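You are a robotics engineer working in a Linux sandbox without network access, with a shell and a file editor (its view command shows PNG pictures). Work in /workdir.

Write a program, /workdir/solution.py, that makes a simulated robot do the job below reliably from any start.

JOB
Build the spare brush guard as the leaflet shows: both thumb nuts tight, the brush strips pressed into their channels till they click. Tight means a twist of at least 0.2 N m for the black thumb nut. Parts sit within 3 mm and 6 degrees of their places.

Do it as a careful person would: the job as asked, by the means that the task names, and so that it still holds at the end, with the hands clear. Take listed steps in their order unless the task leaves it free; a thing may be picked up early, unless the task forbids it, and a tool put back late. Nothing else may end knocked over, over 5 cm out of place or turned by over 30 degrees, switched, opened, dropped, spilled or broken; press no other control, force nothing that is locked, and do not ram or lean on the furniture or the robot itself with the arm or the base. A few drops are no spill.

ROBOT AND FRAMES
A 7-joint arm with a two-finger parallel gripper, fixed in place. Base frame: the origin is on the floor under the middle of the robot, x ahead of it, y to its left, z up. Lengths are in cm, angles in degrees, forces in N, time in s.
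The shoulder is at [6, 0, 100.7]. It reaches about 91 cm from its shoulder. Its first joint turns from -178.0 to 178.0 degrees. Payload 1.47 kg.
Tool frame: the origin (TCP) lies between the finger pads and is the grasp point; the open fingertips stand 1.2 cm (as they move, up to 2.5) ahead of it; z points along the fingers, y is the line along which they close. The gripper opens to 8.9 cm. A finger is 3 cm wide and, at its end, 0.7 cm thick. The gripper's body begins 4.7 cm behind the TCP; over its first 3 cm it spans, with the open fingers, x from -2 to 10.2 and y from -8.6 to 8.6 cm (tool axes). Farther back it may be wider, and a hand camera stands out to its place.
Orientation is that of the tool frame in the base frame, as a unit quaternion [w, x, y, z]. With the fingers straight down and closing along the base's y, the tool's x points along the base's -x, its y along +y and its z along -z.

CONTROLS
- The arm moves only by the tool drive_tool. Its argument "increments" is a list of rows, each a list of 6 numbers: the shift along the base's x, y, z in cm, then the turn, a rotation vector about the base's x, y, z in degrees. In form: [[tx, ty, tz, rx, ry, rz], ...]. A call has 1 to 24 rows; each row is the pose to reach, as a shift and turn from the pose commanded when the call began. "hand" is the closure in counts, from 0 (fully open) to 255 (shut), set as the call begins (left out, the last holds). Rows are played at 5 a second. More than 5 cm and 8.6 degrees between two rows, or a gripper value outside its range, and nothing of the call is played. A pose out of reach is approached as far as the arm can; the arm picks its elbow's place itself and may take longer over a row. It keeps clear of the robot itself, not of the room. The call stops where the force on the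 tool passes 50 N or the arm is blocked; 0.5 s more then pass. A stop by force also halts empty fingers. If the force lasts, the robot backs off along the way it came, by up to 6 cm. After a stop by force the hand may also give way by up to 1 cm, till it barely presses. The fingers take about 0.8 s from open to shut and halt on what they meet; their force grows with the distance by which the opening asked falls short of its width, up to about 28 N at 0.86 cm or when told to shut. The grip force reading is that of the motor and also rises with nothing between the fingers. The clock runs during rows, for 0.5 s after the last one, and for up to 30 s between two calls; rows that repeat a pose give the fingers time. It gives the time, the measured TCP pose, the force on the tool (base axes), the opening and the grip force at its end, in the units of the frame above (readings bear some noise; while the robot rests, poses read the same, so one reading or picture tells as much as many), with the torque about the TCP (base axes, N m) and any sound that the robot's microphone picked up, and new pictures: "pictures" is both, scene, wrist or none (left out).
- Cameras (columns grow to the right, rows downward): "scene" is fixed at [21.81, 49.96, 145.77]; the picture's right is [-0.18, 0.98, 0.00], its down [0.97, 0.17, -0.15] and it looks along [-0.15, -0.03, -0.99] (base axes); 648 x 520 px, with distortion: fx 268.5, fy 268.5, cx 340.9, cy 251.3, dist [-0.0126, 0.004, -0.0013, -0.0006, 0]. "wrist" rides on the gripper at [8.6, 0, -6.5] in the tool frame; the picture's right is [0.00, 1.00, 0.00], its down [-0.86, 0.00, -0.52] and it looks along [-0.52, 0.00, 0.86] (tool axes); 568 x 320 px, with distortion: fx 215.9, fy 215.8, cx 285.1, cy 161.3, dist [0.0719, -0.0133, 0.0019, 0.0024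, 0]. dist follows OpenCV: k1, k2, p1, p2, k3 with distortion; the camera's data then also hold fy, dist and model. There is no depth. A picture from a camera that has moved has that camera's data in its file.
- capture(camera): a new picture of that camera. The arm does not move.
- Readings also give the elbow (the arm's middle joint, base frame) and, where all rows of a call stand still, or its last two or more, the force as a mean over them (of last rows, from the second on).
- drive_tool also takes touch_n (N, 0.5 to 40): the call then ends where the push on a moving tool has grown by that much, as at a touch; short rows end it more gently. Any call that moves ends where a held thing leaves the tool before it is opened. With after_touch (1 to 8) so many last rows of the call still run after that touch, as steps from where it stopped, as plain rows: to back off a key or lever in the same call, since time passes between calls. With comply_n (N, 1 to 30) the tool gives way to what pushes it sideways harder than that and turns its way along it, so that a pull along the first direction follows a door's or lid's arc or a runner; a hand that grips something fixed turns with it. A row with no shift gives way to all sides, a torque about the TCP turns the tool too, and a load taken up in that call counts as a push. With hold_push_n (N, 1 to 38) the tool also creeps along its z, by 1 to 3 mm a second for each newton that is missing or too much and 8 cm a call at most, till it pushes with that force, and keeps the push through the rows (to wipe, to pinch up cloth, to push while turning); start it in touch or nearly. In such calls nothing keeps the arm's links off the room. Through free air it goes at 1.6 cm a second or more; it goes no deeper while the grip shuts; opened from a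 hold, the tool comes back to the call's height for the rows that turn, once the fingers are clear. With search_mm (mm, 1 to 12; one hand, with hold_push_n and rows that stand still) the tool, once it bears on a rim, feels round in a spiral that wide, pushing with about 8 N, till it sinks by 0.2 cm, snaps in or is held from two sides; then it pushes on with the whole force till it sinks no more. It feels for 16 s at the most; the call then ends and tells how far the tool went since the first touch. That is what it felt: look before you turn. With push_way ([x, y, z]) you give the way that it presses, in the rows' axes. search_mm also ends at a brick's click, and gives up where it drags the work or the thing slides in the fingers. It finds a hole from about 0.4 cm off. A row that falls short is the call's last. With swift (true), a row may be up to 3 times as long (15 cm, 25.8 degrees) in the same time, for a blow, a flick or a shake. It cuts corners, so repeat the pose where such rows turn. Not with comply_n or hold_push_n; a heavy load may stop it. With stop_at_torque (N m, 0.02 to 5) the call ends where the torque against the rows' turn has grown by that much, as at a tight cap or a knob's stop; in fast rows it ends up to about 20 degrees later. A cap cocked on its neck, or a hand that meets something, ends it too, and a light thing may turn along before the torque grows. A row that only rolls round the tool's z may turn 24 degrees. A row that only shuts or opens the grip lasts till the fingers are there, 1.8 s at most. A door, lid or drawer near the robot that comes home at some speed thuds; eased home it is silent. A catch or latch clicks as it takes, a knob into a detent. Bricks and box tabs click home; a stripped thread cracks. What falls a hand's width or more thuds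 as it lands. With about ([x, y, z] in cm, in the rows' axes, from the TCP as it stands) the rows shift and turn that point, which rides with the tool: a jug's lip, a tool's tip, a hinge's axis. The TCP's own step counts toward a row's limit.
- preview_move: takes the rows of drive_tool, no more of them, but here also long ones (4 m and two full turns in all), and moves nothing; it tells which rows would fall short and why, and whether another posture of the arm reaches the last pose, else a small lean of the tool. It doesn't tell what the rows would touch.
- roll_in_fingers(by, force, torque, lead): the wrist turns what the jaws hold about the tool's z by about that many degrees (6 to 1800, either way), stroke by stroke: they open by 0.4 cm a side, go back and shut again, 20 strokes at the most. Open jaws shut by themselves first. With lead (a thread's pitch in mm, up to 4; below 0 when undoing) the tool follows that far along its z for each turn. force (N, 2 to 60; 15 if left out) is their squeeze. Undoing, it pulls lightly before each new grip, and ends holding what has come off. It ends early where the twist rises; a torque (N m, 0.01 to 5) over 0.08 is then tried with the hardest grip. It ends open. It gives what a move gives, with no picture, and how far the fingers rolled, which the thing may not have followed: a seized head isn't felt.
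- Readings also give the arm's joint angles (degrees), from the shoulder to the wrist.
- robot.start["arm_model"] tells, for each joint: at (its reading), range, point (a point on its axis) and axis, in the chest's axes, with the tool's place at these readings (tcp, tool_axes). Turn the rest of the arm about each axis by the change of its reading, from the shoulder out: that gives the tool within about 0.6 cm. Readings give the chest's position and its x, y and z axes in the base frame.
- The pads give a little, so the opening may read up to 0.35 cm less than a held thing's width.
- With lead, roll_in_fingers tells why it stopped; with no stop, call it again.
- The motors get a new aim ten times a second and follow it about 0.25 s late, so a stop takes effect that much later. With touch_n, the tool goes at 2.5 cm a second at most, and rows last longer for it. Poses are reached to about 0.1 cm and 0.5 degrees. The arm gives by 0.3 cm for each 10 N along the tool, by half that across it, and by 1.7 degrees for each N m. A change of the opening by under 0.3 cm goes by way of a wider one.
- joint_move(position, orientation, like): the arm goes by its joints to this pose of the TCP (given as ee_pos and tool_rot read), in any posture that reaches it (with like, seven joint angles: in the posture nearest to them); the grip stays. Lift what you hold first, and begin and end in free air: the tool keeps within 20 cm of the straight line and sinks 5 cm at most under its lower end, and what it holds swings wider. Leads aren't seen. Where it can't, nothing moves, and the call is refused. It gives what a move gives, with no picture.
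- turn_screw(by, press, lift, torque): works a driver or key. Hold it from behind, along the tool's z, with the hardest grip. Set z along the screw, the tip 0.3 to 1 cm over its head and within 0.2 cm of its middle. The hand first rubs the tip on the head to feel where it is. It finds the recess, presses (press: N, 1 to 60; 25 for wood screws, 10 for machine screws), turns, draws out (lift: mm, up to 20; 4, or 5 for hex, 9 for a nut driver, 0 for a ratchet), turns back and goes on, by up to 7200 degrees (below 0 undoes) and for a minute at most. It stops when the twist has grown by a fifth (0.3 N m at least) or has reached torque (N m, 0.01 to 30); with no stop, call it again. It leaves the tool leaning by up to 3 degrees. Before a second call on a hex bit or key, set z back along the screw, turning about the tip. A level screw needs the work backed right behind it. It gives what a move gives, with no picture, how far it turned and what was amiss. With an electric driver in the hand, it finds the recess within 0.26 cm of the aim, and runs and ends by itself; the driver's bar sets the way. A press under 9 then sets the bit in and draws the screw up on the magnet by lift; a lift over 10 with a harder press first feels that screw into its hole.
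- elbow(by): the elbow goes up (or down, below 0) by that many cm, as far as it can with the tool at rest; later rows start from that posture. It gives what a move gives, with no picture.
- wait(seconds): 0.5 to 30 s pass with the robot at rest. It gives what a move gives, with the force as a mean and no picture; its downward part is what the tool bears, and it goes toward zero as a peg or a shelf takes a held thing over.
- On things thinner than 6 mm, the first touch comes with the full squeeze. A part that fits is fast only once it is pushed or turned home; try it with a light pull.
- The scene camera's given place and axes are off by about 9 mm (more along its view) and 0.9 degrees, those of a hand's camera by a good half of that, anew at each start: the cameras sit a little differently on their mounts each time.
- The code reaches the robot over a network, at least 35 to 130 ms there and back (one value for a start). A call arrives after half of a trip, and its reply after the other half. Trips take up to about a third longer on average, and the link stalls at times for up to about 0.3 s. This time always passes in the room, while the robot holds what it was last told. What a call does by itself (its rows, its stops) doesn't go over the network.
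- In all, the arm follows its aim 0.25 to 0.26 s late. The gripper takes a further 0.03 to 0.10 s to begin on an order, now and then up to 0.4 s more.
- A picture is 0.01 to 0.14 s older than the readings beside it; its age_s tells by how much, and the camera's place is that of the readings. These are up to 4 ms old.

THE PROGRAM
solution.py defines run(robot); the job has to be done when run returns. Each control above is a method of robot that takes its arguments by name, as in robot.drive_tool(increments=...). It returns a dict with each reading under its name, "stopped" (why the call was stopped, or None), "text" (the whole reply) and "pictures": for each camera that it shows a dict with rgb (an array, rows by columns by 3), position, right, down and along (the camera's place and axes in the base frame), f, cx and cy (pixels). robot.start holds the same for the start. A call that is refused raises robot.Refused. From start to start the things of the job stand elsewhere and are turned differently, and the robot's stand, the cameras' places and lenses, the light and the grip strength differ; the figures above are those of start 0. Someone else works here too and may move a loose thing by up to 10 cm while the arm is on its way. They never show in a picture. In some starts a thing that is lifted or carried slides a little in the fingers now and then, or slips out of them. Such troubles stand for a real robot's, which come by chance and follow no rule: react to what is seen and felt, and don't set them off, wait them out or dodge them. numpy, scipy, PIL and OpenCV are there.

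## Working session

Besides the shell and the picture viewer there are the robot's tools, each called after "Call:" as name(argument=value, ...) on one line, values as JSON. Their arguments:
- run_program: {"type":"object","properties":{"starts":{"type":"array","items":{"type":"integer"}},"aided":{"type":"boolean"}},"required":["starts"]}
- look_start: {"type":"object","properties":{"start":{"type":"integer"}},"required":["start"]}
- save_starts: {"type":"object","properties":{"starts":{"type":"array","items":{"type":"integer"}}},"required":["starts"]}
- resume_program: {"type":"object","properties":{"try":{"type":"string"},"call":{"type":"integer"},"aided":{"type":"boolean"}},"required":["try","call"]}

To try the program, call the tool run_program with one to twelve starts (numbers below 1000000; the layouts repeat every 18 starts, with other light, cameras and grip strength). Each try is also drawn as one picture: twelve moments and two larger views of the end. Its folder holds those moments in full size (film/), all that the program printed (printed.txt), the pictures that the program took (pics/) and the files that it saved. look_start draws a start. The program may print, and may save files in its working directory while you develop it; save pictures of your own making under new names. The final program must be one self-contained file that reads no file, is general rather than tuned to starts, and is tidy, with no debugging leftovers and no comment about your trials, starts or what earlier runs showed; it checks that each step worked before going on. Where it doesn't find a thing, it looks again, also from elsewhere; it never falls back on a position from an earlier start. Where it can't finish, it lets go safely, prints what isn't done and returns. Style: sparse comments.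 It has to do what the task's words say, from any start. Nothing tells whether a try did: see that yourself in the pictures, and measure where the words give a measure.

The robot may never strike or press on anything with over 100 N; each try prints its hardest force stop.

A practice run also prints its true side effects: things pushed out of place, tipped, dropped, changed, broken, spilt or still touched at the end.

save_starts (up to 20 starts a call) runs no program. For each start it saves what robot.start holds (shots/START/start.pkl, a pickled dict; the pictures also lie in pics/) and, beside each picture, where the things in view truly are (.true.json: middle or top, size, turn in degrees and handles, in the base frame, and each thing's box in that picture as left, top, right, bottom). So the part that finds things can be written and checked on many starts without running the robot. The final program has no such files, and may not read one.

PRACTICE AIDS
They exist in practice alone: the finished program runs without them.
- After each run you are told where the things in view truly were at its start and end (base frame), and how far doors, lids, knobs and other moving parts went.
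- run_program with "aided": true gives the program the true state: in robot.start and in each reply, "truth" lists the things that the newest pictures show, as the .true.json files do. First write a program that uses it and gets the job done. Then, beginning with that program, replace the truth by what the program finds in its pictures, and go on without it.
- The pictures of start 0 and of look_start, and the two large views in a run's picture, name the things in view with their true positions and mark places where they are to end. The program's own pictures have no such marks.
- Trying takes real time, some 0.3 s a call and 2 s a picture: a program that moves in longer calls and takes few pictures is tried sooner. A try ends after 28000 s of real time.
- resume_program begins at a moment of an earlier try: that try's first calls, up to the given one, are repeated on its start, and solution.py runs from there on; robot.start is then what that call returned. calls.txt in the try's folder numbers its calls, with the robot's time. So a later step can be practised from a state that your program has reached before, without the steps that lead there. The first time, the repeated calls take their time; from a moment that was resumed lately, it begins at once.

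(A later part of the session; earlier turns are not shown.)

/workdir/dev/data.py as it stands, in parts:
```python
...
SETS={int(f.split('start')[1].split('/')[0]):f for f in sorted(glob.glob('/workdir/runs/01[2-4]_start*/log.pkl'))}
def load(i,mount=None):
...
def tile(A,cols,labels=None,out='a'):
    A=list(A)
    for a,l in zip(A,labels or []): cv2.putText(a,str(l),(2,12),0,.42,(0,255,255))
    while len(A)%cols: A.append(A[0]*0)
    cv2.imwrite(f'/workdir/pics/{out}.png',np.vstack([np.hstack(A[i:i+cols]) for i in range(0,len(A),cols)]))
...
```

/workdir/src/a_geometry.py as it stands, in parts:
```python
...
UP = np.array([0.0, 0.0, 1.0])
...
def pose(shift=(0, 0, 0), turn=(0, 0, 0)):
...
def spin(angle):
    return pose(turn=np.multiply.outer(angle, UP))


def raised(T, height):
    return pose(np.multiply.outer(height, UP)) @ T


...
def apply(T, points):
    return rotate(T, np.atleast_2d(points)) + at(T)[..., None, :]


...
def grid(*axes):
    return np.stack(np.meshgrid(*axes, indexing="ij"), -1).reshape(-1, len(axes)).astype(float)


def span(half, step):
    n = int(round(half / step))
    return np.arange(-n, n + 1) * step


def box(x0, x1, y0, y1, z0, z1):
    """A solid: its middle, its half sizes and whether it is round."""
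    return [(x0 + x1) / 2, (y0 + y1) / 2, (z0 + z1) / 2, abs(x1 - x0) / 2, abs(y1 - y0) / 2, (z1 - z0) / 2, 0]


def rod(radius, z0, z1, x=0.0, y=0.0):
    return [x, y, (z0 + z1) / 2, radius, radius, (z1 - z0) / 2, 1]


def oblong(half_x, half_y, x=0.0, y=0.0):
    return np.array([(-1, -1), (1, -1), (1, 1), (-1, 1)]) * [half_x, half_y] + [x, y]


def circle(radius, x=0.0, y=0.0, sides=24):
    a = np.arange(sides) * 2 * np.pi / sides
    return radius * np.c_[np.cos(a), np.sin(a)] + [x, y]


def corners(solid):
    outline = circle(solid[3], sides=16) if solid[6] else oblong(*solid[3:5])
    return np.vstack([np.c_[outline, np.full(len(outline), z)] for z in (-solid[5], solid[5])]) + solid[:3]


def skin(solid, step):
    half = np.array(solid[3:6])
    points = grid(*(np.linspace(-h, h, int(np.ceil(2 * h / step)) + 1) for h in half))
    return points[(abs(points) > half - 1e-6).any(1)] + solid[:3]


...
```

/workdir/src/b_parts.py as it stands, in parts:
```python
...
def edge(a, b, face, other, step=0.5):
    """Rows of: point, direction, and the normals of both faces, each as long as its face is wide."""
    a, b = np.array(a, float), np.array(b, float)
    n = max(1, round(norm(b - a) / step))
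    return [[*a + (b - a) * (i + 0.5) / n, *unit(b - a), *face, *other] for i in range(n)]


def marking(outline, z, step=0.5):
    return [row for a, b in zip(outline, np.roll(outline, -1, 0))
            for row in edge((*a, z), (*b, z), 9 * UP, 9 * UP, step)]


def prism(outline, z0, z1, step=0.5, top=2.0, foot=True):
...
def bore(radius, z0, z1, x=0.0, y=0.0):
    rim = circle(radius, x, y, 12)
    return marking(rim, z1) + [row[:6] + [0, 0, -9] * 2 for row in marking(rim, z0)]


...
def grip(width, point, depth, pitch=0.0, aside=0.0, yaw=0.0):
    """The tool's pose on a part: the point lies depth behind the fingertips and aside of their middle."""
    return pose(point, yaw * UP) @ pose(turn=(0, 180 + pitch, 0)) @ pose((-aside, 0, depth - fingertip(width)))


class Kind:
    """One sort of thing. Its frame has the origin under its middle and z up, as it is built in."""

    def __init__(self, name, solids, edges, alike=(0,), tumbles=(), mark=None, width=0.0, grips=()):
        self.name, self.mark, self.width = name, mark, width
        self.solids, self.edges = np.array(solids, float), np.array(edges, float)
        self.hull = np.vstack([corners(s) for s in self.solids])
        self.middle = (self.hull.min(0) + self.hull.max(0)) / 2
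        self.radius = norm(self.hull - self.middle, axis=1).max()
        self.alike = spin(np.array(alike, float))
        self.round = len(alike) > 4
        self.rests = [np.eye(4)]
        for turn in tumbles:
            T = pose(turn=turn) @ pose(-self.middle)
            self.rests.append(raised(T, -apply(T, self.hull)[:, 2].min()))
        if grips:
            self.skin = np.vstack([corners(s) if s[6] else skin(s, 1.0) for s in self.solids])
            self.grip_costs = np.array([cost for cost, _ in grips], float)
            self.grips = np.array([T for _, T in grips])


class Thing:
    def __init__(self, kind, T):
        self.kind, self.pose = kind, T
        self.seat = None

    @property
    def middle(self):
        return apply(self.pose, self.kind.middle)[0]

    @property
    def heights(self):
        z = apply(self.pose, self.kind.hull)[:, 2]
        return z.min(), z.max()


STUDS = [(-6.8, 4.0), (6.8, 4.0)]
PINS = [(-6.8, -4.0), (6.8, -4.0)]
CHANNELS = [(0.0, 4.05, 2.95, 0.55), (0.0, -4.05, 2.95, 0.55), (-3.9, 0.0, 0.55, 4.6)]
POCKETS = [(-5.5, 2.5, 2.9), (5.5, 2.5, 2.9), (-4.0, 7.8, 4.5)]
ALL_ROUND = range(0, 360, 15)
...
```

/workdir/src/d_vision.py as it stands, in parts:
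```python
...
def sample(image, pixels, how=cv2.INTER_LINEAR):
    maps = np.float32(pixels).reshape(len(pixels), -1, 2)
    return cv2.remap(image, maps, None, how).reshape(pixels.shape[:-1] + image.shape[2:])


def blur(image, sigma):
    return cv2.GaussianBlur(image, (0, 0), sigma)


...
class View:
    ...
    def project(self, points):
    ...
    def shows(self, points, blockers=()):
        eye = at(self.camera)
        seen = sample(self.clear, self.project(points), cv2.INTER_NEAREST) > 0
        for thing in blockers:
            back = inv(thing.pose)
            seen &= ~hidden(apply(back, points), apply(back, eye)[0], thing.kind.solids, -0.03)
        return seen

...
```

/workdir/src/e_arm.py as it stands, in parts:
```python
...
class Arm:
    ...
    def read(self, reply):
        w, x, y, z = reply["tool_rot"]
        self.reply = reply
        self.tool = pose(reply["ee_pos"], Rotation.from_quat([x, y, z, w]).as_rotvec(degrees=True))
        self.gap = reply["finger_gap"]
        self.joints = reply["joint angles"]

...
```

```bash
cd /workdir && cat src/e_arm.py src/f_bench.py; cat dev/collect.py dev/recorder.py dev/data.py dev/fake.py dev/truth.py
```

```text
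# ---------------------------------------------------------------- moving

class Arm:
    """The robot's controls, in terms of poses."""

    def __init__(self, robot):
        self.robot = robot
        self.read(robot.start)
        self.aim = self.tool

    def read(self, reply):
        w, x, y, z = reply["tool_rot"]
        self.reply = reply
        self.tool = pose(reply["ee_pos"], Rotation.from_quat([x, y, z, w]).as_rotvec(degrees=True))
        self.gap = reply["finger_gap"]
        self.joints = reply["joint angles"]

    def drive(self, poses, gap=None, picture=False, **options):
        """Plays the poses as rows and tells why they were stopped, or None."""
        poses = np.reshape(poses, (-1, 4, 4))
        if gap is not None:
            options["hand"] = int(np.clip(round(255 * (1 - gap / 8.89)), 0, 255))
        for first in range(0, len(poses), 24):
            part = poses[first:first + 24]
            rows = np.c_[at(part) - at(self.aim), turn_of(part @ inv(self.aim))]
            if picture and first + 24 >= len(poses):
                options["pictures"] = "wrist"
            self.read(self.robot.drive_tool(increments=np.round(rows, 4).tolist(), **options))
            stopped = self.reply["stopped"] or ("out of reach" if "out of reach" in self.reply["text"] else None)
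            yielded = "hold_push_n" in options or "comply_n" in options
            self.aim = self.tool if stopped or yielded else part[-1]
            if stopped:
                return stopped
        return None

    def line(self, goal, step, start=None, turn=8.0):
        """Evenly spaced poses up to the goal."""
        start = self.aim if start is None else start
        shift, rotation = at(goal) - at(start), turn_of(goal @ inv(start))
        n = max(1, int(np.ceil(max(norm(shift) / step, norm(rotation) / turn) - 1e-6)))
        share = np.arange(1, n + 1)[:, None] / n
        return nudged(start, share * shift, share * rotation)

    def follow(self, path, step, **options):
        """Follows a path given in coordinates, gently at both ends."""
        moves = np.diff(path, axis=0)
        effort = np.maximum(norm(moves[:, :3], axis=1) / step, (norm(moves[:, 3:5], axis=1) + abs(moves[:, 5])) / 8.4)
        clock = np.r_[0, np.cumsum(effort + 1e-9)]
        pace = np.r_[0.5, np.ones(max(0, int(np.ceil(clock[-1] - 1.3)))), 0.55, 0.2, 0.05]
        times = np.cumsum(pace) / pace.sum() * clock[-1] if clock[-1] > 0.05 else clock[-1:]
        return self.drive(from_coords(np.stack([np.interp(times, clock, c) for c in path.T], 1)), **options)

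    def forward(self, joints):
        """The tool's pose for rows of joint angles."""
        model, chest = self.robot.start["arm_model"], self.robot.start["chest position"]
        T = pose(chest)
        for point, axis, angle in zip(model["point"], model["axis"], (joints - np.array(model["at"])).T):
            T = T @ pose(point, np.outer(angle, axis)) @ pose(np.negative(point))
        end = pose(model["tcp"])
        end[:3, :3] = np.transpose(model["tool_axes"])
        return T @ end

    def joints_for(self, goal):
        """Joint angles that reach the goal with the elbow up."""
        out = heading(at(goal) - SHOULDER)
        rest = np.array([out, 15, 0, 115, 0, 50, out - to_coords(goal)[5]])
        freedom = np.array([1, 1, 0.1, 1, 0.5, 1, 1])
        joints = rest.copy()
        for _ in range(30):
            T = self.forward(joints + np.vstack([np.zeros(7), np.diag(freedom)]))
            jacobian = np.c_[at(T[1:]) - at(T[0]), turn_of(T[1:] @ inv(T[0]))].T
            error = np.r_[at(goal) - at(T[0]), turn_of(goal @ inv(T[0]))]
            pull = 0.3 * (rest - joints) / freedom
            step = pull + np.linalg.pinv(jacobian) @ (error - jacobian @ pull)
            joints += freedom * step / max(1, abs(step).max() / 20)
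        return joints

    def swing(self, goal, joints):
        x, y, z, w = Rotation.from_matrix(goal[:3, :3]).as_quat().tolist()
        try:
            self.read(self.robot.joint_move(position=at(goal).tolist(), orientation=[w, x, y, z], like=joints.tolist()))
        except self.robot.Refused:
            return
        self.aim = self.tool if self.reply["stopped"] else goal
# ---------------------------------------------------------------- the bench: what lies where, and ways through it

class Bench:
    def __init__(self, robot):
        self.arm = Arm(robot)
        self.mount = np.eye(4)
        self.things, self.views = [], []
        self.held, self.in_hand = None, None
        self.area = None

    def all(self, kind):
        return [t for t in self.things if t.kind is kind]

    def relief(self, margin, without=None):
        return Relief([t for t in self.things if t is not without and t is not self.held], margin)

    def outside(self, points):
        """How far each point lies outside the part of the table on which things were found."""
        return np.array([-cv2.pointPolygonTest(self.area, (float(p[0]), float(p[1])), True) for p in points])

    def snapshot(self):
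        self.views.append(View(self.arm.reply["pictures"]["wrist"], self.arm.gap, self.mount))
        return self.views[-1]

    def route(self, goal, points, margin):
        a, b = to_coords(self.arm.aim), to_coords(goal)
        twist = a[5] - heading(a[:3] - SHOULDER)
        if abs(twist) > 120 and twist * self.arm.joints[6] > 0:
            a[5] -= 360 * np.sign(twist)
        if norm(b[:2] - a[:2]) < 0.3 and norm(b[3:] - a[3:]) < 2:
            return np.array([a, b])
        relief = self.relief(margin)
        options = []
        for bulge in np.vstack([(0, 0), circle(6, sides=8), circle(13, sides=8)]):
            length = norm(b[:2] - a[:2]) + 2 * norm(bulge)
            t = np.linspace(0, 1, 3 + int(max(length / 1.2, norm(b[3:] - a[3:]) / 5)))[:, None]
            path = a + t * (b - a)
            path[:, :2] += 4 * t * (1 - t) * bulge
            tools = from_coords(path)
            lift = margin + np.maximum(relief.overlap(apply(tools, points)), relief.overlap(posture(tools)[1]))
            need = np.minimum(np.maximum.accumulate(path[:, 2] + lift), np.maximum.accumulate((path[:, 2] + lift)[::-1])[::-1])
            apart = np.maximum(abs(np.subtract.outer(range(len(t)), range(len(t)))) - 2, 0)
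            path[:, 2] = np.maximum(path[:, 2], (need - apart).max(1))
            path = np.vstack([a, path, b])
            steps = norm(np.diff(path[:, :3], axis=0) * [1, 1, 1.5], axis=1)
            cost = steps.sum() + np.minimum(posture(from_coords(path))[0], 300).mean() * 3
            if self.held:
                lowest = apply(from_coords(path[1:]) @ self.in_hand, self.held.kind.middle)[:, 0]
                cost += steps @ (np.maximum(lowest[:, 2] - TABLE - 3, 0) / 3 + 2 * np.maximum(self.outside(lowest), 0))
            options.append((cost, path))
            if cost < 1.1 * norm((b - a)[:3] * [1, 1, 1.5]) + 12:
                break
        return min(options, key=lambda option: option[0])[1]

    def outline(self, gap=None):
        """Points on the hand, while it goes to this opening, and on what it holds."""
        gap = gap or self.arm.gap
        points = hand_points(max(self.arm.gap, gap), min(self.arm.gap, gap))
        return np.vstack([points, apply(self.in_hand, self.held.kind.skin)]) if self.held else points

    def swing_over(self, goal, points):
        """Goes by the joints to a place over the goal, which also puts the elbow back up."""
        arm, relief = self.arm, self.relief(2.5)
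        share = np.linspace(0, 1, 25)[:, None]
        ends = [arm.aim, goal]
        lifts = np.array([max(0.0, relief.overlap(apply(T, points)) + 2.6) for T in ends])
        for _ in range(4):
            start, end = raised(np.array(ends), lifts)
            if not np.isfinite(posture(end[None])[0][0]):
                return
            if lifts[0] > 0.3:
                if arm.drive(arm.line(start, 3.0)):
                    return
                ends[0], lifts[0] = start, 0
            joints = arm.joints_for(end)
            overlap = relief.overlap(apply(arm.forward(arm.joints + share * (joints - arm.joints)), points)) + 2.0
            if overlap.max() <= 0:
                return arm.swing(end, joints)
            worst = share[overlap.argmax(), 0]
            lifts += min(overlap.max() + 1, 6) * np.minimum([2 - 2 * worst, 2 * worst], 1)

    def travel(self, goal, gap=None, picture=True):
        arm, points = self.arm, self.outline(gap)
        far = norm(at(goal)[:2] - at(arm.aim)[:2]) > 5 or norm(turn_of(goal @ inv(arm.aim))) > 25
        if far and not self.held:
            self.swing_over(goal, points)
        lift = self.relief(0.8).overlap(apply(arm.aim, points)) + 0.5
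        if gap and abs(gap - arm.gap) > 0.2 and lift > 0:
            arm.drive(arm.line(raised(arm.aim, lift), 2.0))
        for _ in range(2):
            path = self.route(goal, points, 1.3 if self.held else 2.0)
            stopped = arm.follow(path, 2.0 if self.held else 4.0, gap=gap, picture=picture)
            if not stopped:
                return self.snapshot() if picture else None
            if stopped != "out of reach":
                break
            self.swing_over(goal, points)
        raise Trouble(f"the arm was stopped on its way: {stopped}")

    def look(self, target, distance, twist=None, tilt=10.0):
        """Looks at the target from above; twist is where the camera should stand, 0 being the far side."""
        target = np.asarray(target, float)
        out = heading(target - SHOULDER)
        if twist is None:
            twist = to_coords(self.arm.aim)[5] - out
        twists, tilts, further = grid(np.arange(-150, 151, 10), tilt + span(30, 10), (0, 4, 9)).T
        tools = spin(out + twists) @ DOWN @ pose(turn=np.outer(20 - tilts, (0, 1, 0)))
        sight = np.array([-np.sin(np.radians(20)), 0, np.cos(np.radians(20))])
        ahead = at(CAMERA) + np.outer(distance + further, sight)
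        tools = pose(target - rotate(tools, ahead[:, None])[:, 0]) @ tools
        strain, limbs = posture(tools)
        cost = strain / 2 + abs(twists - twist) / 25 + abs(tilts - tilt) / 10 + further / 3
        gap = None if self.held else 8.9
        points, relief = self.outline(gap), self.relief(2.5)
        for i in np.argsort(cost)[:np.isfinite(cost).sum()]:
            if relief.overlap(np.vstack([apply(tools[i], points), limbs[i]])) < -2.6:
                return self.travel(tools[i], gap)
        raise Trouble("there is no room to look")

    def holds(self, kind, T, reliefs, grips):
        """For each grip on a part that lies at T: its cost, the tool's pose and the lift that the fingers need."""
        variants = kind.alike
        if kind is SLEEVE:
            variants = np.vstack([variants, variants @ pose((0, 0, 2), (180, 0, 0))])
        tools = (T @ variants[:, None] @ kind.grips[grips]).reshape(-1, 4, 4)
        cost, limbs = posture(tools)
        cost[tools[:, 2, 2] > -0.45] = np.inf
        lift = np.zeros(len(tools))
        points = hand_points(kind.width + 1.0, kind.width)
        for i in np.flatnonzero(np.isfinite(cost)):
            hand = np.vstack([apply(tools[i], points), limbs[i]])
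            lift[i] = max(0.0, reliefs[0].overlap(hand) + 0.15)
            cost[i] += sum(weight * (relief.overlap(hand) > lift[i]) for relief, weight in zip(reliefs[1:], (6, 2, 0.7)))
        return [a.reshape(len(variants), -1, *a.shape[1:]) for a in (cost, tools, lift)]
KINDS={'guard leaflet':LEAFLET,'brush board':BOARD,'guard foot plate':PLATE,'catch pan':PAN,'brush carrier':CARRIER,'spacer sleeve':SLEEVE,'black thumb nut':NUT,'short brush strip':SHORT_STRIP,'long brush strip':LONG_STRIP}
def true_thing(t):
    k=KINDS[t['name']]; T=pose([*t['centre'][:2],t['foot_top_z'][0]])@spin(t['yaw']+(90 if k is LONG_STRIP else 0))
    if k is LEAFLET: T=T@pose((0,-6.08,0))
    return Thing(k,T)
def job(robot):
    b=Bench(robot); arm=b.arm
    b.snapshot()
    first=heading(at(arm.tool)-SHOULDER)
    for h in ((15,45,75) if first<45 else (75,45,15)):
        b.travel(pose(SHOULDER)@spin(h)@pose((43,0,0.5))@DOWN@pose(turn=(0,43,0)))
    b.things=[true_thing(t) for t in robot.seen.values() if t['name'] in KINDS]
    plate=b.all(PLATE)[0]; board=b.all(BOARD)[0]
    for tw,tl in ((40,-20),(115,20),(-20,5),(-115,20)): b.look(at(plate.pose)+UP,20,tw,tl)
    for k in (CARRIER,PAN): b.look(b.all(k)[0].middle,25,-60,0)
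    for p,tw,tl in (((-5,-7,0),-20,-10),((10,0,0),-70,10),((0,13,0),-40,0)): b.look(apply(board.pose,p)[0],24,tw,tl)
    b.things=[true_thing(t) for t in robot.seen.values() if t['name'] in KINDS]
    for t in sorted(b.things,key=lambda t:heading(t.middle-SHOULDER)):
        if not t.kind.width: continue
        R=[b.relief(m,t) for m in (0.15,0.45,0.9,1.6)]
        gs=np.flatnonzero(t.kind.grip_costs<4)
        c,T,l=b.holds(t.kind,t.pose,R,gs)
        c=np.where(l>0,np.inf,c)+t.kind.grip_costs[gs]+abs(to_coords(T)[...,5]-to_coords(arm.aim)[5])/200
        i=np.unravel_index(c.argmin(),c.shape)
        if c[i]>9: print(t.kind.name,'cost',round(c[i],1),'grip',i[1],'n',np.isfinite(c).sum())
        if not np.isfinite(c[i]): continue
        robot.note=('hover',t.kind.name,t.pose)
        try: b.travel(raised(T[i],8 if 'strip' in t.kind.name else 4.5),t.kind.width+2.5)
        except Trouble as e: print('TROUBLE',e)
        if abs(arm.joints[2])>40: print('j',arm.joints)
    print('time',arm.reply['time'],'max j3',max(abs(o['joint angles'][2]) for _,_,o in robot.log))
import pickle as _pk, time as _time
np.set_printoptions(precision=2, suppress=True, linewidth=170)
class Recorder:
    def __init__(s, robot):
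        s.r = robot; s.start = robot.start; s.Refused = robot.Refused; s.log = []; s.seen = {}; s.note = None
        s.keep('start', {}, robot.start)
    def keep(s, name, kw, o):
        for t in o.get('truth') or []:
            old = [k for k in s.seen if k[0] == t['name'] and (norm(np.subtract(k[1], t['centre'])) < 1 or not any(w in k[0] for w in ('sleeve', 'nut', 'short')))]
            for k in old: del s.seen[k]
            s.seen[(t['name'], tuple(t['centre']))] = t
        o = dict(o); o['note'] = s.note; s.note = None
        o['pictures'] = {k: v for k, v in o['pictures'].items() if k == 'wrist'}
        s.log.append((name, kw, o))
    def __getattr__(s, name):
        def call(**kw):
            o = getattr(s.r, name)(**kw); s.keep(name, kw, o); return o
        return call
def run(robot):
    r = Recorder(robot); t0 = _time.time()
    try: job(r)
    finally:
        _pk.dump(r.log, open('log.pkl', 'wb')); print('real', round(_time.time() - t0), 'cpu', round(_time.process_time()), 'calls', len(r.log))
import glob,pickle,sys,types
import numpy as np
np.set_printoptions(precision=2,suppress=True,linewidth=190)
for f in sorted(glob.glob('/workdir/src/[a-z]_*.py')): exec(compile(open(f).read(),f,'exec'))
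exec(open('/workdir/dev/collect.py').read().split('def job')[0])
SETS={int(f.split('start')[1].split('/')[0]):f for f in sorted(glob.glob('/workdir/runs/01[2-4]_start*/log.pkl'))}
def load(i,mount=None):
    L=[];note=None
    for k,(_,_,o) in enumerate(pickle.load(open(SETS.get(i,i),'rb'))):
        note=o['note'] or note; o['call']=k
        if o['pictures']: o['note']=note; note=None; L.append(o)
    mount=np.eye(4) if mount is None else mount
    V=[View(o['pictures']['wrist'],o['finger_gap'],mount) for o in L]
    T={}
    for o,v in zip(L,V):
        v.o=o
        for t in o.get('truth',[]):
            if t['name'] in KINDS and not any(k[0]==t['name'] and norm(np.subtract(k[1],t['centre']))<.5 for k in T):
                T[(t['name'],tuple(t['centre']))]=th=true_thing(t); th.true=t
    return V,list(T.values())
def draw(v,things,s=3,others=(),crop=None):
    im=cv2.resize((255*(v.rgb[...,::-1]/255)**.75).astype('uint8'),None,fx=s,fy=s,interpolation=cv2.INTER_CUBIC)
    for t in things:
        P,uv,n,_=v.edges(t.kind,t.pose,[o for o in others if o is not t and o.kind is not LEAFLET])
        if not len(P): continue
        m=v.nearest_edges(uv,n,1.5)
        for p,d in zip(uv,m): cv2.circle(im,tuple(np.int32(((p+.5)*s-.5)*16)),14,(0,255,0) if abs(d)<.9 else (0,0,255),-1,cv2.LINE_AA,4)
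    if crop:
        c=(v.project(things[0].middle)+.5)*s; im=cv2.warpAffine(im,np.array([[1,0,crop[0]//2-int(c[0])],[0,1,crop[1]//2-int(c[1])]],float),crop)
    return im
def tile(A,cols,labels=None,out='a'):
    A=list(A)
    for a,l in zip(A,labels or []): cv2.putText(a,str(l),(2,12),0,.42,(0,255,255))
    while len(A)%cols: A.append(A[0]*0)
    cv2.imwrite(f'/workdir/pics/{out}.png',np.vstack([np.hstack(A[i:i+cols]) for i in range(0,len(A),cols)]))
def err(t,T0): return np.r_[at(t.pose)-at(T0),turn_of(t.pose@inv(T0))[2]]
"""kinematic stand-in: checks row limits only"""
import pickle,sys,numpy as np,time
sys.path[:0]=['/workdir','/workdir/dev']
from scipy.spatial.transform import Rotation as Rot
from truth import truths
import solution
class Fake:
    class Refused(Exception): pass
    def __init__(s,i):
        s.start=pickle.load(open(f'/workdir/shots/{i}/start.pkl','rb')); s.start['truth']=truths(i); s.o=dict(s.start)
    def drive_tool(s,increments,hand=None,**k):
        r=np.array(increments); assert len(r)<=24
        a=np.vstack([np.zeros(6),r]); R=Rot.from_rotvec(a[:,3:],degrees=True)
        assert np.linalg.norm(np.diff(a[:,:3],axis=0),axis=1).max()<=5
        assert np.degrees((R[1:]*R[:-1].inv()).magnitude()).max()<=8.6
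        o=s.o=dict(s.o); o['ee_pos']=(o['ee_pos']+r[-1,:3]).tolist(); q=o['tool_rot']
        o['tool_rot']=(R[-1]*Rot.from_quat([*q[1:],q[0]])).as_quat()[[3,0,1,2]].tolist(); o['time']+=len(r)/5+.6
        a=solution.Arm(s); a.read(o); o['joint angles']=a.joints_for(a.tool).round(1).tolist()
        if hand is not None: o['finger_gap']=8.89*(1-hand/255)
        return o
    def joint_move(s,position,orientation,like):
        o=s.o=dict(s.o); o['time']+=.6+abs(np.subtract(like,o['joint angles'])).max()/45; o['ee_pos']=position; o['tool_rot']=orientation; o['joint angles']=like
        e=np.linalg.norm(solution.Arm(s).forward(np.array([like]))[0,:3,3]-position)
        if e>.1 or abs(like[2])>20: print('IK',e,np.round(like))
        return o
if __name__=='__main__':
    import os
    os.chdir('/tmp')
    for i in map(int,sys.argv[1:]): solution.run(Fake(i))
import json,numpy as np
def truths(i):
    T={}
    for c in ('scene','wrist'):
        for t in json.load(open(f'/workdir/shots/{i}/pics/000_{c}.true.json'))['things']: T[(t['name'],tuple(t['centre']))]=t
    return list(T.values())
if __name__=='__main__':
    for i in range(18):
        print(i,' | '.join(f"{t['name'].split()[-1][:3] if 'long' not in t['name'] else 'LONG'} r{np.hypot(t['centre'][0]-6,t['centre'][1]):.0f}" for t in sorted(truths(i),key=lambda t:t['name'])))
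```

View /workdir/start0/pics/000_scene.png

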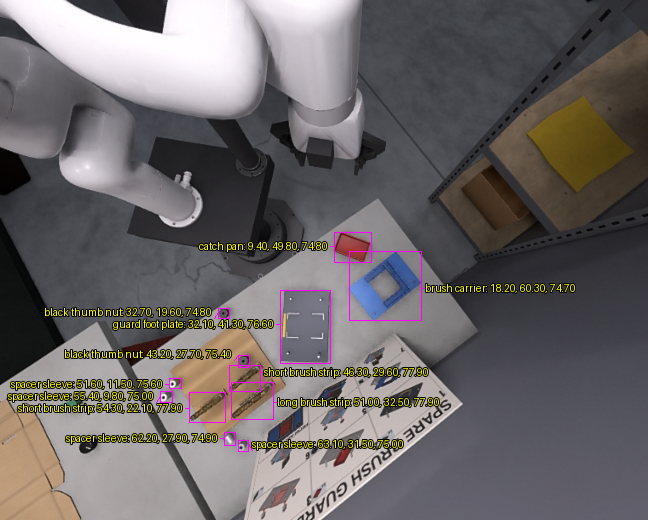

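```bash
cd /workdir && cat > dev/t7.py <<'E'
from data import *
A=[]
for i in (0,3,11,12):
    V,T=load(i)
    for v in V[:4]: A.append(v.rgb[...,::-1].astype('uint8').copy())
tile(A,4)
E
cd dev && python t7.py; cat dims.py | head -60; ls ../shots; cat ../shots/0/pics/000_scene.true.json | head -c 1500
```

```text
from data import *
import data
from scipy.spatial import cKDTree
M=pickle.load(open('../data/mounts.pkl','rb'))
D=[]
for i in sorted(SETS):
    V,T=load(i,M[i][0]); V=V[1:]
    for v in V: v.ridges=None
    for t,P in zip(T,M[i][1]): z=t.pose[2,3]; t.pose=P; t.pose[2,3]=z
    fit([t for t in T if t.kind in(PLATE,CARRIER)],V,[freedom(1,0,0,1)]*2,T,reaches=(1.5,1.5),calibrate=True)
    D.append((V,T)); M[i]=V[0].mount,[t.pose for t in T]
pickle.dump(M,open('../data/mounts.pkl','wb'))
def rounded(a,b,c): return np.array([(-a+c,-b),(a-c,-b),(a,-b+c),(a,b-c),(a-c,b),(-a+c,b),(-a,b-c),(-a,-b+c)])
def dims(kind,build,far=32,**p):
    x=np.array(list(p.values()),float)
    for reach in (3,2,1.5):
        so,ed=build(*x); kind.edges=np.array(ed); kind.solids=np.array(so) if so else kind.solids
        dE=np.array([(np.array(build(*(x+1e-5*e))[1])[:,:3]-kind.edges[:,:3])/1e-5 for e in np.eye(len(x))]); tree=cKDTree(kind.edges[:,:3]); J=[];R=[];Q=[]
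        for V,T in D:
            for t in T:
                if t.kind is not kind or t.true['tilt']>1: continue
                W=[v for v in V if norm(at(v.camera)-t.middle)<far]
                Q.append(fit([t],W,[freedom(.2,0,0,1)],T,reaches=(reach,))[0][0])
                for v in W:
                    P,uv,n,sl=v.edges(kind,t.pose,v.in_line(t.middle,kind.radius,[o for o in T if o is not t]))
                    if not len(P): continue
                    m=v.nearest_edges(uv,n,reach); k=tree.query(apply(inv(t.pose),P))[1]; ok=np.isfinite(m)
                    J.append(np.einsum('pni,nij,nj->np',rotate(t.pose,dE[:,k]),sl,n)[ok]); R.append(m[ok])
        J=np.vstack(J);R=np.concatenate(R); s=np.zeros(len(x))
        for sc in (1,.5,.3,.3): w=J.T/(1+((R-J@s)/(sc*reach))**2); s=np.linalg.solve(w@J+100*np.eye(len(x)),w@R)
        x+=s
    print(kind.name,dict(zip(p,x.round(3).tolist())),'q',np.percentile(Q,[0,50,100]))
def fen(a,b,c,d,s,t): return np.array([(s,b),(a,b),(a,t),(c,t),(c,d),(s,d)])
dims(PLATE,lambda W,H,z0,z1,a,b,c,d,s,t,h,yy,yz:([box(-W,W,-H,H,z0,z1)],prism(oblong(W,H),z0,z1,.6,1e-3)+marking(oblong(3,.3,0,yy),yz)+[r for sx in(-1,1) for sy in(-1,1) for r in prism((fen(a,b,c,d,s,t)*[sx,sy])[::sx*sy],1.2,h,.9,1e-3)]),W=9,H=6,z0=.32,z1=1.13,a=2.95,b=4.55,c=3.2,d=4.8,s=1.61,t=1.61,h=1.6,yy=-5.5,yz=1.21)
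dims(PAN,lambda W,H,c,z0,z1:([box(-W+.1,W-.1,-H+.1,H-.1,z0,z1)],prism(rounded(W,H,c),z0,z1,.5,1e-3)),W=2.8,H=4.4,c=.31,z0=.15,z1=1.5)
dims(CARRIER,lambda W,H,z0,h,r,hx,hy,wx,a,b,y,x,c,d,zt:(None,prism(oblong(W,H),z0,h,.6)+[q for s in(-1,1) for q in bore(r,0,h,s*hx,hy)]+[q for z,f in((z0,-UP),(h,UP)) for q in edge((wx,-3,z),(wx,3,z),f,(-.6,0,0))]+[q for o in((a,b,0,y),(a,b,0,-y),(c,d,x,0)) for q in prism(oblong(*o),.6,zt,.8,.3,False)]),W=8.2,H=5.4,z0=0,h=.6,r=.35,hx=6.8,hy=4,wx=3.05,a=3.25,b=.85,y=4.05,x=-3.85,c=.85,d=4.9,zt=1.4)
dims(BOARD,lambda W,H,z0,z1,a,b,x,y,c,x2,y2,zt:(None,prism(oblong(W,H),z0,z1,1,1e-3)+[q for o in((a,b,x,y),(a,b,-x,y),(c,b,x2,y2)) for q in prism(oblong(*o),.6,zt,.5,.6,False)]),W=11,H=10.5,z0=0,z1=.6,a=3.45,b=1,x=5.5,y=2.5,c=5.05,x2=-4,y2=7.8,zt=1.2)
dims(SLEEVE,lambda r,z0,z1,b,zb:([rod(r,z0,z1)],prism(circle(r),z0,z1,.3)+bore(b,0,zb)),r=.9,z0=0,z1=2,b=.36,zb=2)
dims(NUT,lambda r,z0,z1,b,zb,h:([rod(r,z0,z1),rod(h,0,.7)],prism(circle(r,sides=32),z0,z1,.3)+prism(circle(h,sides=16),0,.7,.3)+bore(b,0,zb)),r=1.23,z0=.7,z1=1.7,b=.3,zb=1.7,h=.7)
for k,h in((SHORT_STRIP,2.9),(LONG_STRIP,4.5)):
    dims(k,lambda a,b,z,c,d,zt:([box(-a,a,-b,b,0,z),box(-c,c,-d,d,z,zt)],prism(oblong(a,b),0,z,.35,1)+prism(oblong(c,d),2.2,zt,1,1e-3)),a=h,b=.5,z=2,c=h,d=.4,zt=6.4)
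0
1
10
11
12
13
14
15
16
17
2
3
4
5
6
7
8
9
{"time_s": 0.0, "things": [{"name": "guard foot plate", "centre": [32.1, 41.3, 76.6], "size": [18.0, 12.0, 5.2], "yaw": 9.0, "tilt": 0, "foot_top_z": [74.0, 79.2], "box": [280, 290, 330, 363]}, {"name": "catch pan", "centre": [9.4, 49.8, 74.8], "size": [5.6, 8.8, 1.6], "yaw": -11.0, "tilt": 0, "foot_top_z": [74.0, 75.6], "box": [334, 232, 371, 262]}, {"name": "spacer sleeve", "centre": [63.1, 31.5, 75.0], "size": [1.8, 1.8, 2.0], "yaw": -137.0, "tilt": 0, "foot_top_z": [74.0, 76.0], "box": [238, 440, 248, 451]}, {"name": "spacer sleeve", "centre": [55.4, 9.8, 75.0], "size": [1.8, 1.8, 2.0], "yaw": 133.0, "tilt": 0, "foot_top_z": [74.0, 76.0], "box": [160, 391, 172, 402]}, {"name": "spacer sleeve", "centre": [62.2, 27.9, 74.9], "size": [1.8, 1.8, 2.0], "yaw": 139.0, "tilt": 90, "foot_top_z": [73.8, 76.0], "box": [224, 432, 235, 445]}, {"name": "spacer sleeve", "centre": [51.6, 11.5, 75.6], "size": [1.8, 1.8, 2.0], "yaw": -25.0, "tilt": 0, "foot_top_z": [74.6, 76.6], "box": [169, 378, 181, 388]}, {"name": "brush carrier", "centre": [18.2, 60.3, 74.7], "size": [16.4, 10.8, 1.4], "yaw": -43.0, "tilt": 0, "foot_top_z": [74.0, 75.4], "box": [349, 251, 421, 320]}, {"name": "black thumb nut", "centre": [32.7, 19.6, 74.8], "size": [2.5, 2.5, 1.7], "yaw": -78.0, "tilt": 0, "foot_top_z": [74.0, 75.7], "box": [218, 308, 229, 318]}, {"name": "black thumb nut", "centre": [43.2, 27.7, 75.4], "size": [2.5, 2.5, 1.7], "yaw": -121.0, "tilt": 0, "foot_top_z": [74.6, 76.3], "box": [238, 355, 249
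```

View /workdir/pics/a.png

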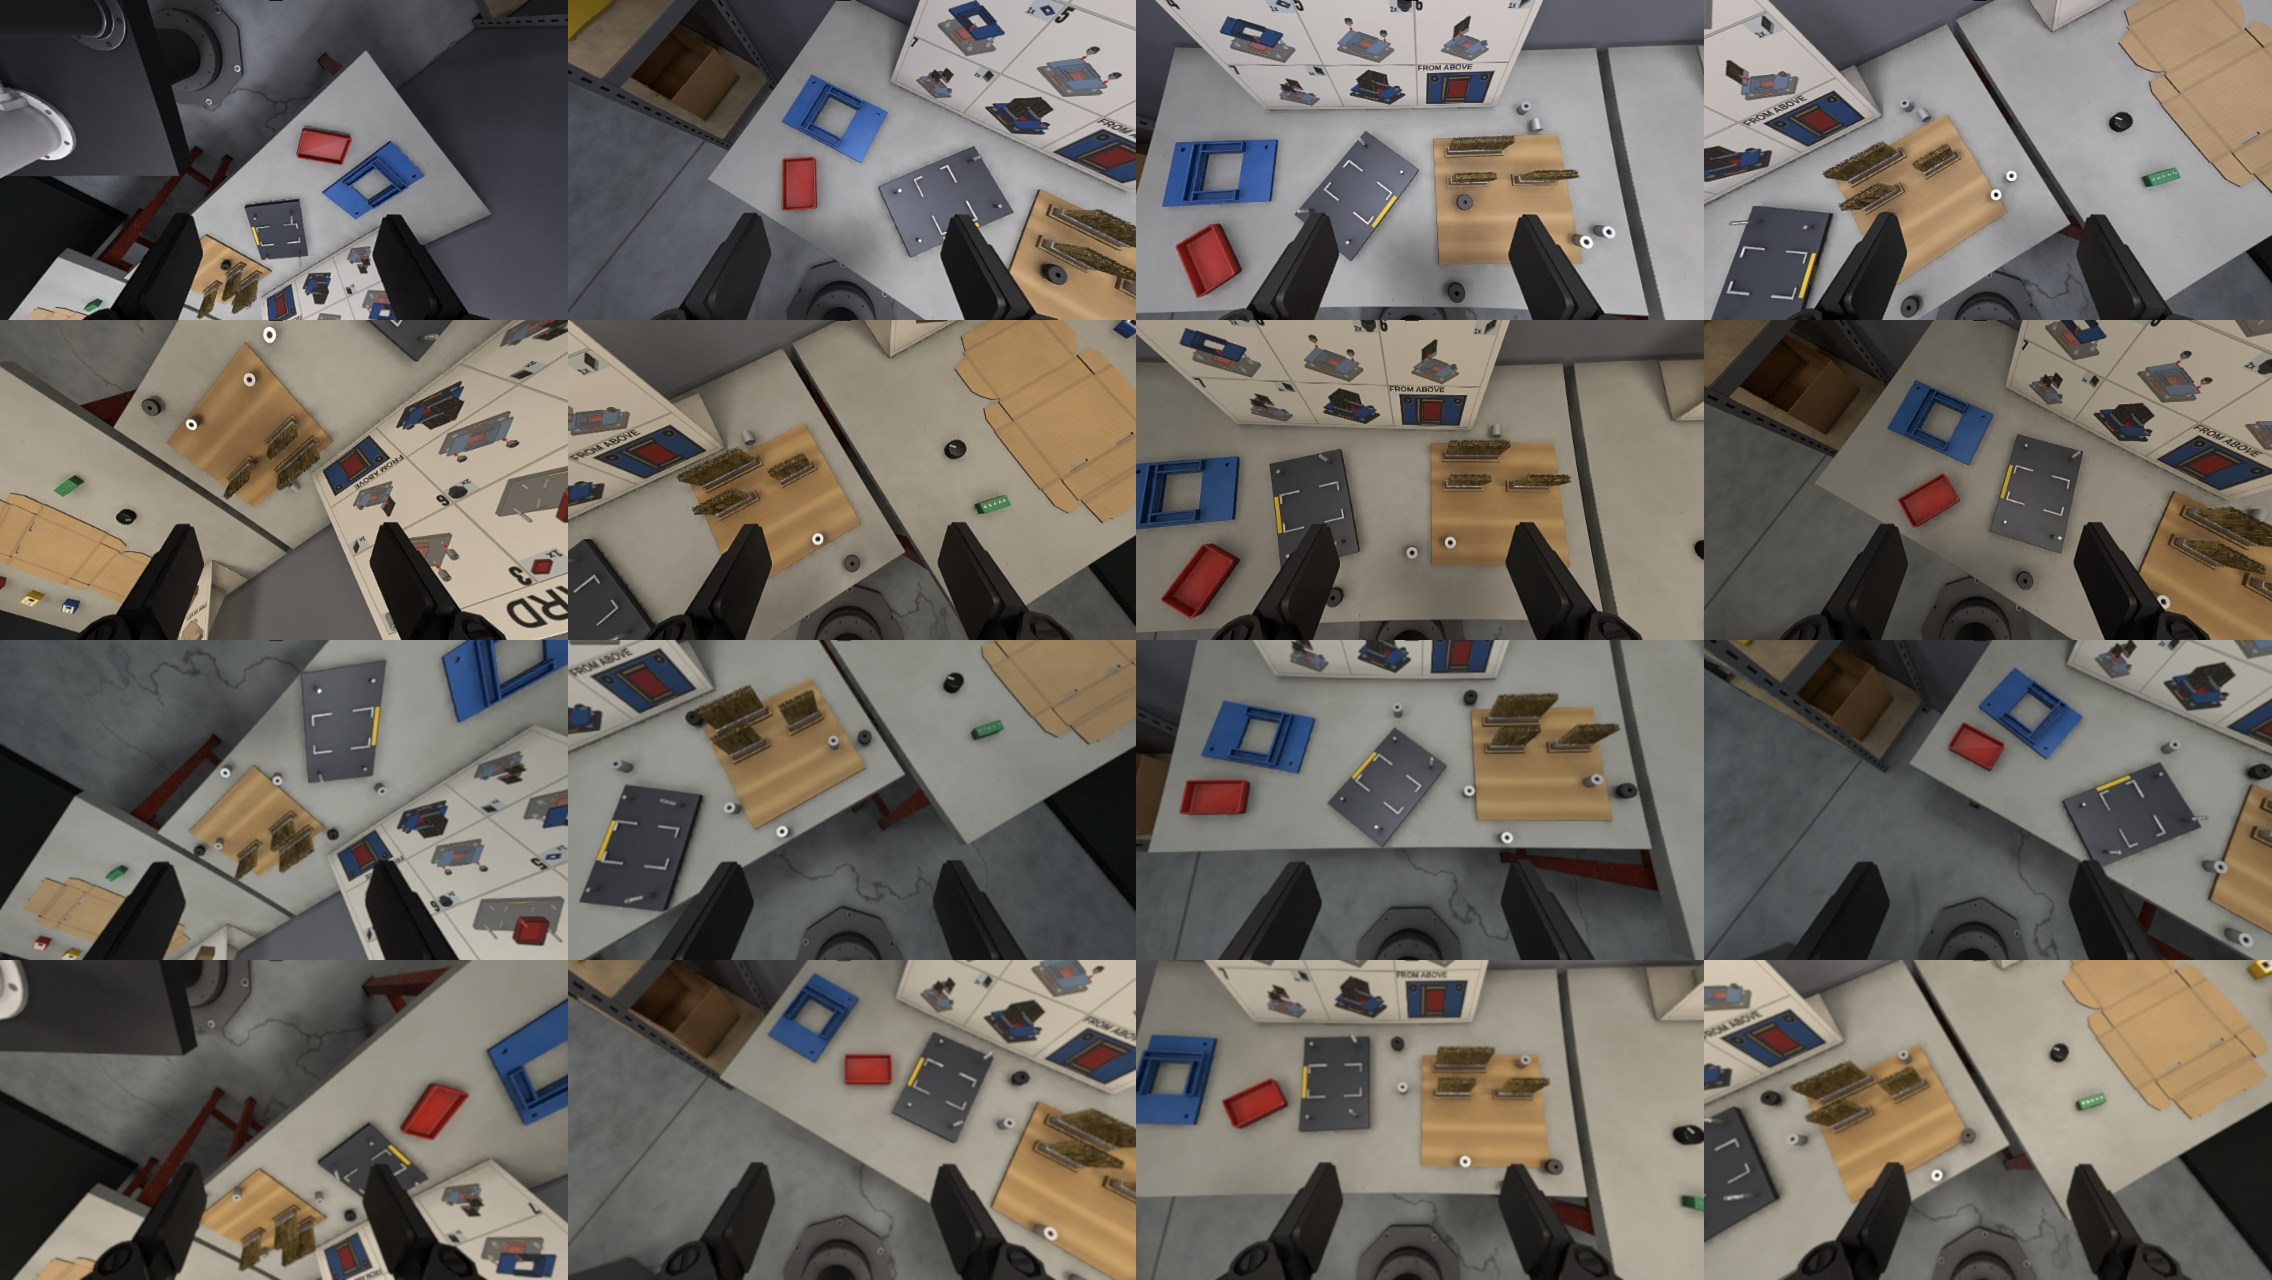

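```bash
cd /workdir && python - <<'E'
s=open('src/b_parts.py').read()
a=s.index('class Kind:')
s=s[:a]+'''class Kind:
    """One sort of thing. Its frame has the origin under its middle and z up, as it is built in.

    mark is a patch by which it is found: colour, middle and area. alike are the turns that change nothing."""

    def __init__(self, name, solids, edges, number=1, mark=None, alike=(0,), tumbles=(), width=0.0, grips=()):
        self.name, self.number, self.width = name, number, width
        self.solids, self.edges = np.array(solids, float), np.array(edges, float)
        self.hull = np.vstack([corners(s) for s in self.solids])
        self.middle = (self.hull.min(0) + self.hull.max(0)) / 2
        self.radius = norm(self.hull - self.middle, axis=1).max()
        self.colour, self.mark, self.mark_area = mark or (None, self.middle, 0)
        self.alike = spin(np.array(alike, float))
        self.round = len(alike) > 4
        self.rests = [np.eye(4)]
        for turn in tumbles:
            T = pose(turn=turn) @ pose(-self.middle)
            self.rests.append(raised(T, -apply(T, self.hull)[:, 2].min()))
        if grips:
            self.skin = np.vstack([corners(s) if s[6] else skin(s, 1.0) for s in self.solids])
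            self.grip_costs = np.array([cost for cost, _ in grips], float)
            self.grips = np.array([T for _, T in grips])


class Thing:
    def __init__(self, kind, T):
        self.kind, self.pose = kind, T
        self.seat = None

    @property
    def middle(self):
        return apply(self.pose, self.kind.middle)[0]

    @property
    def heights(self):
        z = apply(self.pose, self.kind.hull)[:, 2]
        return z.min(), z.max()


STUDS = [(-6.8, 4.0), (6.8, 4.0)]
PINS = [(-6.8, -4.0), (6.8, -4.0)]
CHANNELS = [(3.35, 0.84, 0.0, 4.09), (3.35, 0.84, 0.0, -4.09), (0.84, 4.93, -3.89, 0.0)]
POCKETS = [(3.5, 0.97, -5.5, 2.5), (3.5, 0.97, 5.5, 2.5), (5.1, 0.97, -4.0, 7.8)]
ALL_ROUND = range(0, 360, 15)


def fence(sx, sy):
    outline = np.array([(1.62, 4.56), (2.96, 4.56), (2.96, 1.62), (3.14, 1.62), (3.14, 4.74), (1.62, 4.74)])
    return prism((outline * [sx, sy])[::sx * sy], 1.2, 1.64, 0.9, 1e-3)


def bevelled(half_x, half_y, bevel):
    ends = np.stack([oblong(half_x, half_y - bevel), oblong(half_x - bevel, half_y)], 1)
    return np.vstack([pair[::(-1) ** i] for i, pair in enumerate(ends)])


def round_grips(width, height, depth):
    upright = [(abs(pitch) / 8, grip(width, (0, 0, height), depth - abs(pitch) / 80, pitch))
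               for pitch in (0, -10, 10, -20, 20)]
    slanted = [(8 - 8 * deep + 2 * abs(aside), grip(width, (0, 0, height), deep, side * pitch, aside))
               for pitch in (30, 45, 60, 120, 135, 150) for side in (-1, 1)
               for aside in (-0.9, 0, 0.9) for deep in (0.0, 0.2, 0.4)]
    return upright + slanted


def wall_grips(width, point, depth, yaws, cost=0.0):
    return [(cost + abs(pitch) / 3, grip(width, point, depth - abs(pitch) / 40, pitch, yaw=yaw))
            for yaw in yaws for pitch in (0, -12, 12)]


def strip_kind(name, number, half):
    return Kind(
        name, [box(-half, half, -0.5, 0.5, 0, 2), box(0.06 - half, half - 0.06, -0.44, 0.44, 2, 6.55)],
        prism(oblong(half, 0.5), 0, 2, 0.35, 1.0) + prism(oblong(half - 0.06, 0.44), 2.2, 6.55, 1.0, 1e-3),
        number, ("bristle", (0, 0, 4.3), 9 * half), alike=(0, 180), tumbles=[(90, 0, 0)], width=1.0,
        grips=wall_grips(1.0, (0, 0, 2), 0.9, [0]))


def leaflet_edges():
    face = pose(turn=(75, 0, 0))
    lines = [((-21, 0.5), (21, 0.5)), ((-21, 0.5), (-21, 22)), ((21, 0.5), (21, 22))]
    drawing = oblong(5.1, 3.3, 13.5, 5.0)
    lines += zip(drawing, np.roll(drawing, -1, 0))
    return [row for a, b in lines
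            for row in edge(*apply(face, [(*a, 0), (*b, 0)]), 9 * face[:3, 2], 9 * face[:3, 2], 1.0)]


LEAFLET = Kind(
    "leaflet", [box(-21, 21, 0.268 * z, 12, z, z + 1.5) for z in np.arange(0, 30, 1.5)], leaflet_edges(),
    mark=("red", (13.5, 1.27, 4.73), 14))
WALL = Kind("wall behind the leaflet", [box(-90, 90, 12, 60, 0, 90)], [])
BOARD = Kind(
    "board", [box(-11, 11, -10.5, 10.5, 0, 0.55)] + [box(x - a, x + a, y - b, y + b, 0.6, 1.2) for a, b, x, y in POCKETS],
    prism(oblong(11.03, 10.53), 0.15, 0.51, 0.8, 1e-3)
    + [row for pocket in POCKETS for row in prism(oblong(*pocket), 0.6, 1.2, 0.8, 0.3, False)],
    mark=("wood", (0, -1, 0.6), 380))
PLATE = Kind(
    "foot plate", [box(-9, 9, -6, 6, 0.29, 1.16)] + [rod(0.3, 1.2, 5.2, *p) for p in STUDS]
    + [rod(0.3, 1.2, 2.6, *p) for p in PINS],
    prism(oblong(9, 6), 0.29, 1.14, 0.6, 1e-3) + marking(oblong(3, 0.3, 0, -5.5), 1.22)
    + [row for sx in (-1, 1) for sy in (-1, 1) for row in fence(sx, sy)],
    mark=("yellow", (0, -5.5, 1.2), 4.5))
PAN = Kind(
    "catch pan", [box(-2.7, 2.7, -4.3, 4.3, 0.1, 0.2)]
    + [box(-2.55, 2.55, s * 4.1, s * 4.39, 0.15, 1.56) for s in (-1, 1)]
    + [box(s * 2.5, s * 2.8, -4.15, 4.15, 0.15, 1.56) for s in (-1, 1)],
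    prism(bevelled(2.8, 4.39, 0.27), 0.17, 1.52, 0.5, 1e-3),
    mark=("red", (0, 0, 0.8), 52), alike=(0, 180), width=5.6, grips=wall_grips(5.6, (0, 0, 1.6), 1.0, [90]))
CARRIER = Kind(
    "brush carrier", [box(s * 3.01, s * 8.19, -5.4, 5.4, 0, 0.6) for s in (-1, 1)]
    + [box(-3.05, 3.05, s * 3.25, s * 5.4, 0, 0.6) for s in (-1, 1)]
    + [box(x - a, x + a, y - b, y + b, 0.6, 1.4) for a, b, x, y in CHANNELS],
    prism(oblong(8.19, 5.4), 0, 0.6, 0.6) + [row for p in STUDS for row in bore(0.356, 0, 0.6, *p)]
    + [row for z, face in ((0, -UP), (0.6, UP)) for row in edge((3.01, -3, z), (3.01, 3, z), face, (-0.6, 0, 0))]
    + [row for channel in CHANNELS for row in prism(oblong(*channel), 0.6, 1.4, 0.8, 0.3, False)],
    mark=("blue", (0, 0, 0.4), 150), width=1.7,
    grips=wall_grips(1.7, (0, 4.09, 1.4), 0.62, [0, 180]) + wall_grips(1.7, (0, -4.09, 1.4), 0.62, [0, 180], 3)
    + wall_grips(1.7, (-3.89, 0, 1.4), 0.62, [-90, 90], 2))
SLEEVE = Kind(
    "spacer sleeve", [rod(0.9, 0, 2)], prism(circle(0.885), 0.02, 1.98, 0.3) + bore(0.345, 0.03, 1.97), 4,
    alike=ALL_ROUND, tumbles=[(90, 0, 0)], width=1.8, grips=round_grips(1.8, 1.0, 0.4))
NUT = Kind(
    "thumb nut", [rod(1.25, 0.7, 1.66), rod(0.72, 0, 0.7)],
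    prism(circle(1.255, sides=32), 0.71, 1.61, 0.3) + prism(circle(0.74, sides=16), 0, 0.7, 0.3) + bore(0.31, 0, 1.7), 2,
    alike=ALL_ROUND, tumbles=[(180, 0, 0), (90, 0, 0), (52, 0, 0)], width=2.47, grips=round_grips(2.47, 1.2, 0.3))
SHORT_STRIP = strip_kind("short brush strip", 2, 2.93)
LONG_STRIP = strip_kind("long brush strip", 1, 4.55)
STRIPS = (SHORT_STRIP, SHORT_STRIP, LONG_STRIP)
'''
open('src/b_parts.py','w').write(s)
E
cat >> dev/data.py <<'E'
def loadcal(i):
    M=pickle.load(open('/workdir/data/mounts.pkl','rb'))[i]
    V,T=load(i,M[0])
    for t,P in zip(T,M[1]): t.pose=P
    return V,T
E
cat > dev/t7.py <<'E'
from data import *
import collections
for i in sorted(SETS):
    V,T=loadcal(i); S=collections.defaultdict(list)
    for v in V[1:13]:
        hsv=cv2.cvtColor(blur(v.rgb,.8),cv2.COLOR_RGB2HSV)
        g=v.rgb.mean(2); tex=blur(abs(blur(g,.6)-blur(g,1.6)),2)/blur(g,2)*100
        hsv=np.dstack([hsv,tex])
        for t in T:
            k=t.kind
            P={PLATE:grid(span(2.5,.5),[-5.5],[1.22]),PAN:grid(span(2,.5),span(3.5,.5),[1.6]),CARRIER:grid([-7,-6,5,6,7],span(3,.5),[.62]),BOARD:grid(span(9,1),np.arange(-9,0),[.62]),LEAFLET:np.array([LEAFLET.mark])}.get(k)
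            if k in STRIPS: P=grid(span(2,.5),[0],[3.5,4,4.5,5,5.5])
            if P is None: continue
            P=apply(t.pose,P); ok=v.shows(P,[o for o in T if o is not t and o.kind is not LEAFLET])
            if ok.any(): S[k.colour+('L' if k is LEAFLET else '')]+=list(sample(hsv,v.project(P[ok])))
    out=[]
    for c in ('red','redL','blue','yellow','wood','bristle'):
        a=np.array(S[c]); a[:,0]=(a[:,0]+60)%360-60; a[:,1]*=100
        p=np.percentile(a,[10,90],axis=0).round().astype(int)
        out.append(c+' '+' '.join(f'{x}-{y}' for x,y in p.T[:4 if c in('wood','bristle') else 3]))
    print(i,' | '.join(out))
E
cd dev && python t7.py
```

```text
0 red 0-2 51-81 96-160 | redL 0-2 63-64 97-105 | blue 219-220 53-67 134-225 | yellow 45-47 57-73 159-235 | wood 31-33 38-42 139-187 0-1 | bristle 36-39 44-63 43-88 5-12
2 red 4-5 56-84 64-132 | redL 4-4 67-68 83-95 | blue 216-217 54-65 96-146 | yellow 46-47 63-77 140-209 | wood 35-37 45-48 135-176 0-0 | bristle 38-41 53-69 37-75 3-8
3 red 4-5 61-89 76-135 | redL 5-5 70-72 84-91 | blue 216-218 48-63 90-150 | yellow 43-45 65-81 124-185 | wood 32-34 49-53 120-158 0-1 | bristle 36-39 55-74 33-74 5-12
4 red 3-4 58-83 78-150 | redL 3-4 67-68 92-104 | blue 217-219 53-62 103-158 | yellow 44-45 64-76 171-238 | wood 33-35 45-49 136-180 0-1 | bristle 37-40 49-70 44-82 5-13
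5 red 3-4 55-88 72-154 | redL 4-4 69-70 87-90 | blue 217-219 54-64 97-134 | yellow 43-44 64-78 127-201 | wood 31-34 47-50 137-164 0-1 | bristle 35-38 56-74 43-69 5-12
6 red 1-3 54-79 74-156 | redL 1-2 67-68 82-91 | blue 220-221 52-62 109-165 | yellow 42-44 61-76 153-212 | wood 29-30 45-49 105-150 0-0 | bristle 34-37 47-71 37-83 3-9
9 red 2-3 52-81 110-190 | redL 2-3 65-67 98-117 | blue 218-219 51-66 129-213 | yellow 44-51 60-75 168-255 | wood 32-33 43-46 161-218 0-1 | bristle 36-38 50-66 50-89 3-9
11 red 3-4 53-79 77-137 | redL 3-3 66-66 84-91 | blue 217-218 57-67 104-139 | yellow 46-47 62-76 143-209 | wood 34-37 43-47 124-161 0-1 | bristle 38-41 53-69 39-63 3-9
12 red 4-5 56-78 92-161 | redL 4-5 68-69 97-107 | blue 216-218 53-65 105-141 | yellow 44-45 66-77 144-211 | wood 33-35 47-51 145-186 0-1 | bristle 37-39 55-68 46-82 3-7
13 red 3-5 53-75 80-153 | redL 3-4 68-69 81-94 | blue 217-219 50-63 105-172 | yellow 43-45 64-76 146-223 | wood 31-34 46-49 118-169 0-1 | bristle 36-39 49-69 39-84 4-10
15 red 1-3 49-81 89-173 | redL 0-2 62-63 98-104 | blue 218-219 56-67 132-172 | yellow 46-48 58-75 139-223 | wood 34-37 38-43 148-189 0-1 | bristle 38-42 47-67 44-77 4-11
17 red 5-7 57-78 85-162 | redL 5-5 70-71 95-101 | blue 216-218 45-60 109-182 | yellow 43-45 66-80 164-219 | wood 32-35 50-53 141-183 0-1 | bristle 36-38 58-74 46-78 3-8
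```

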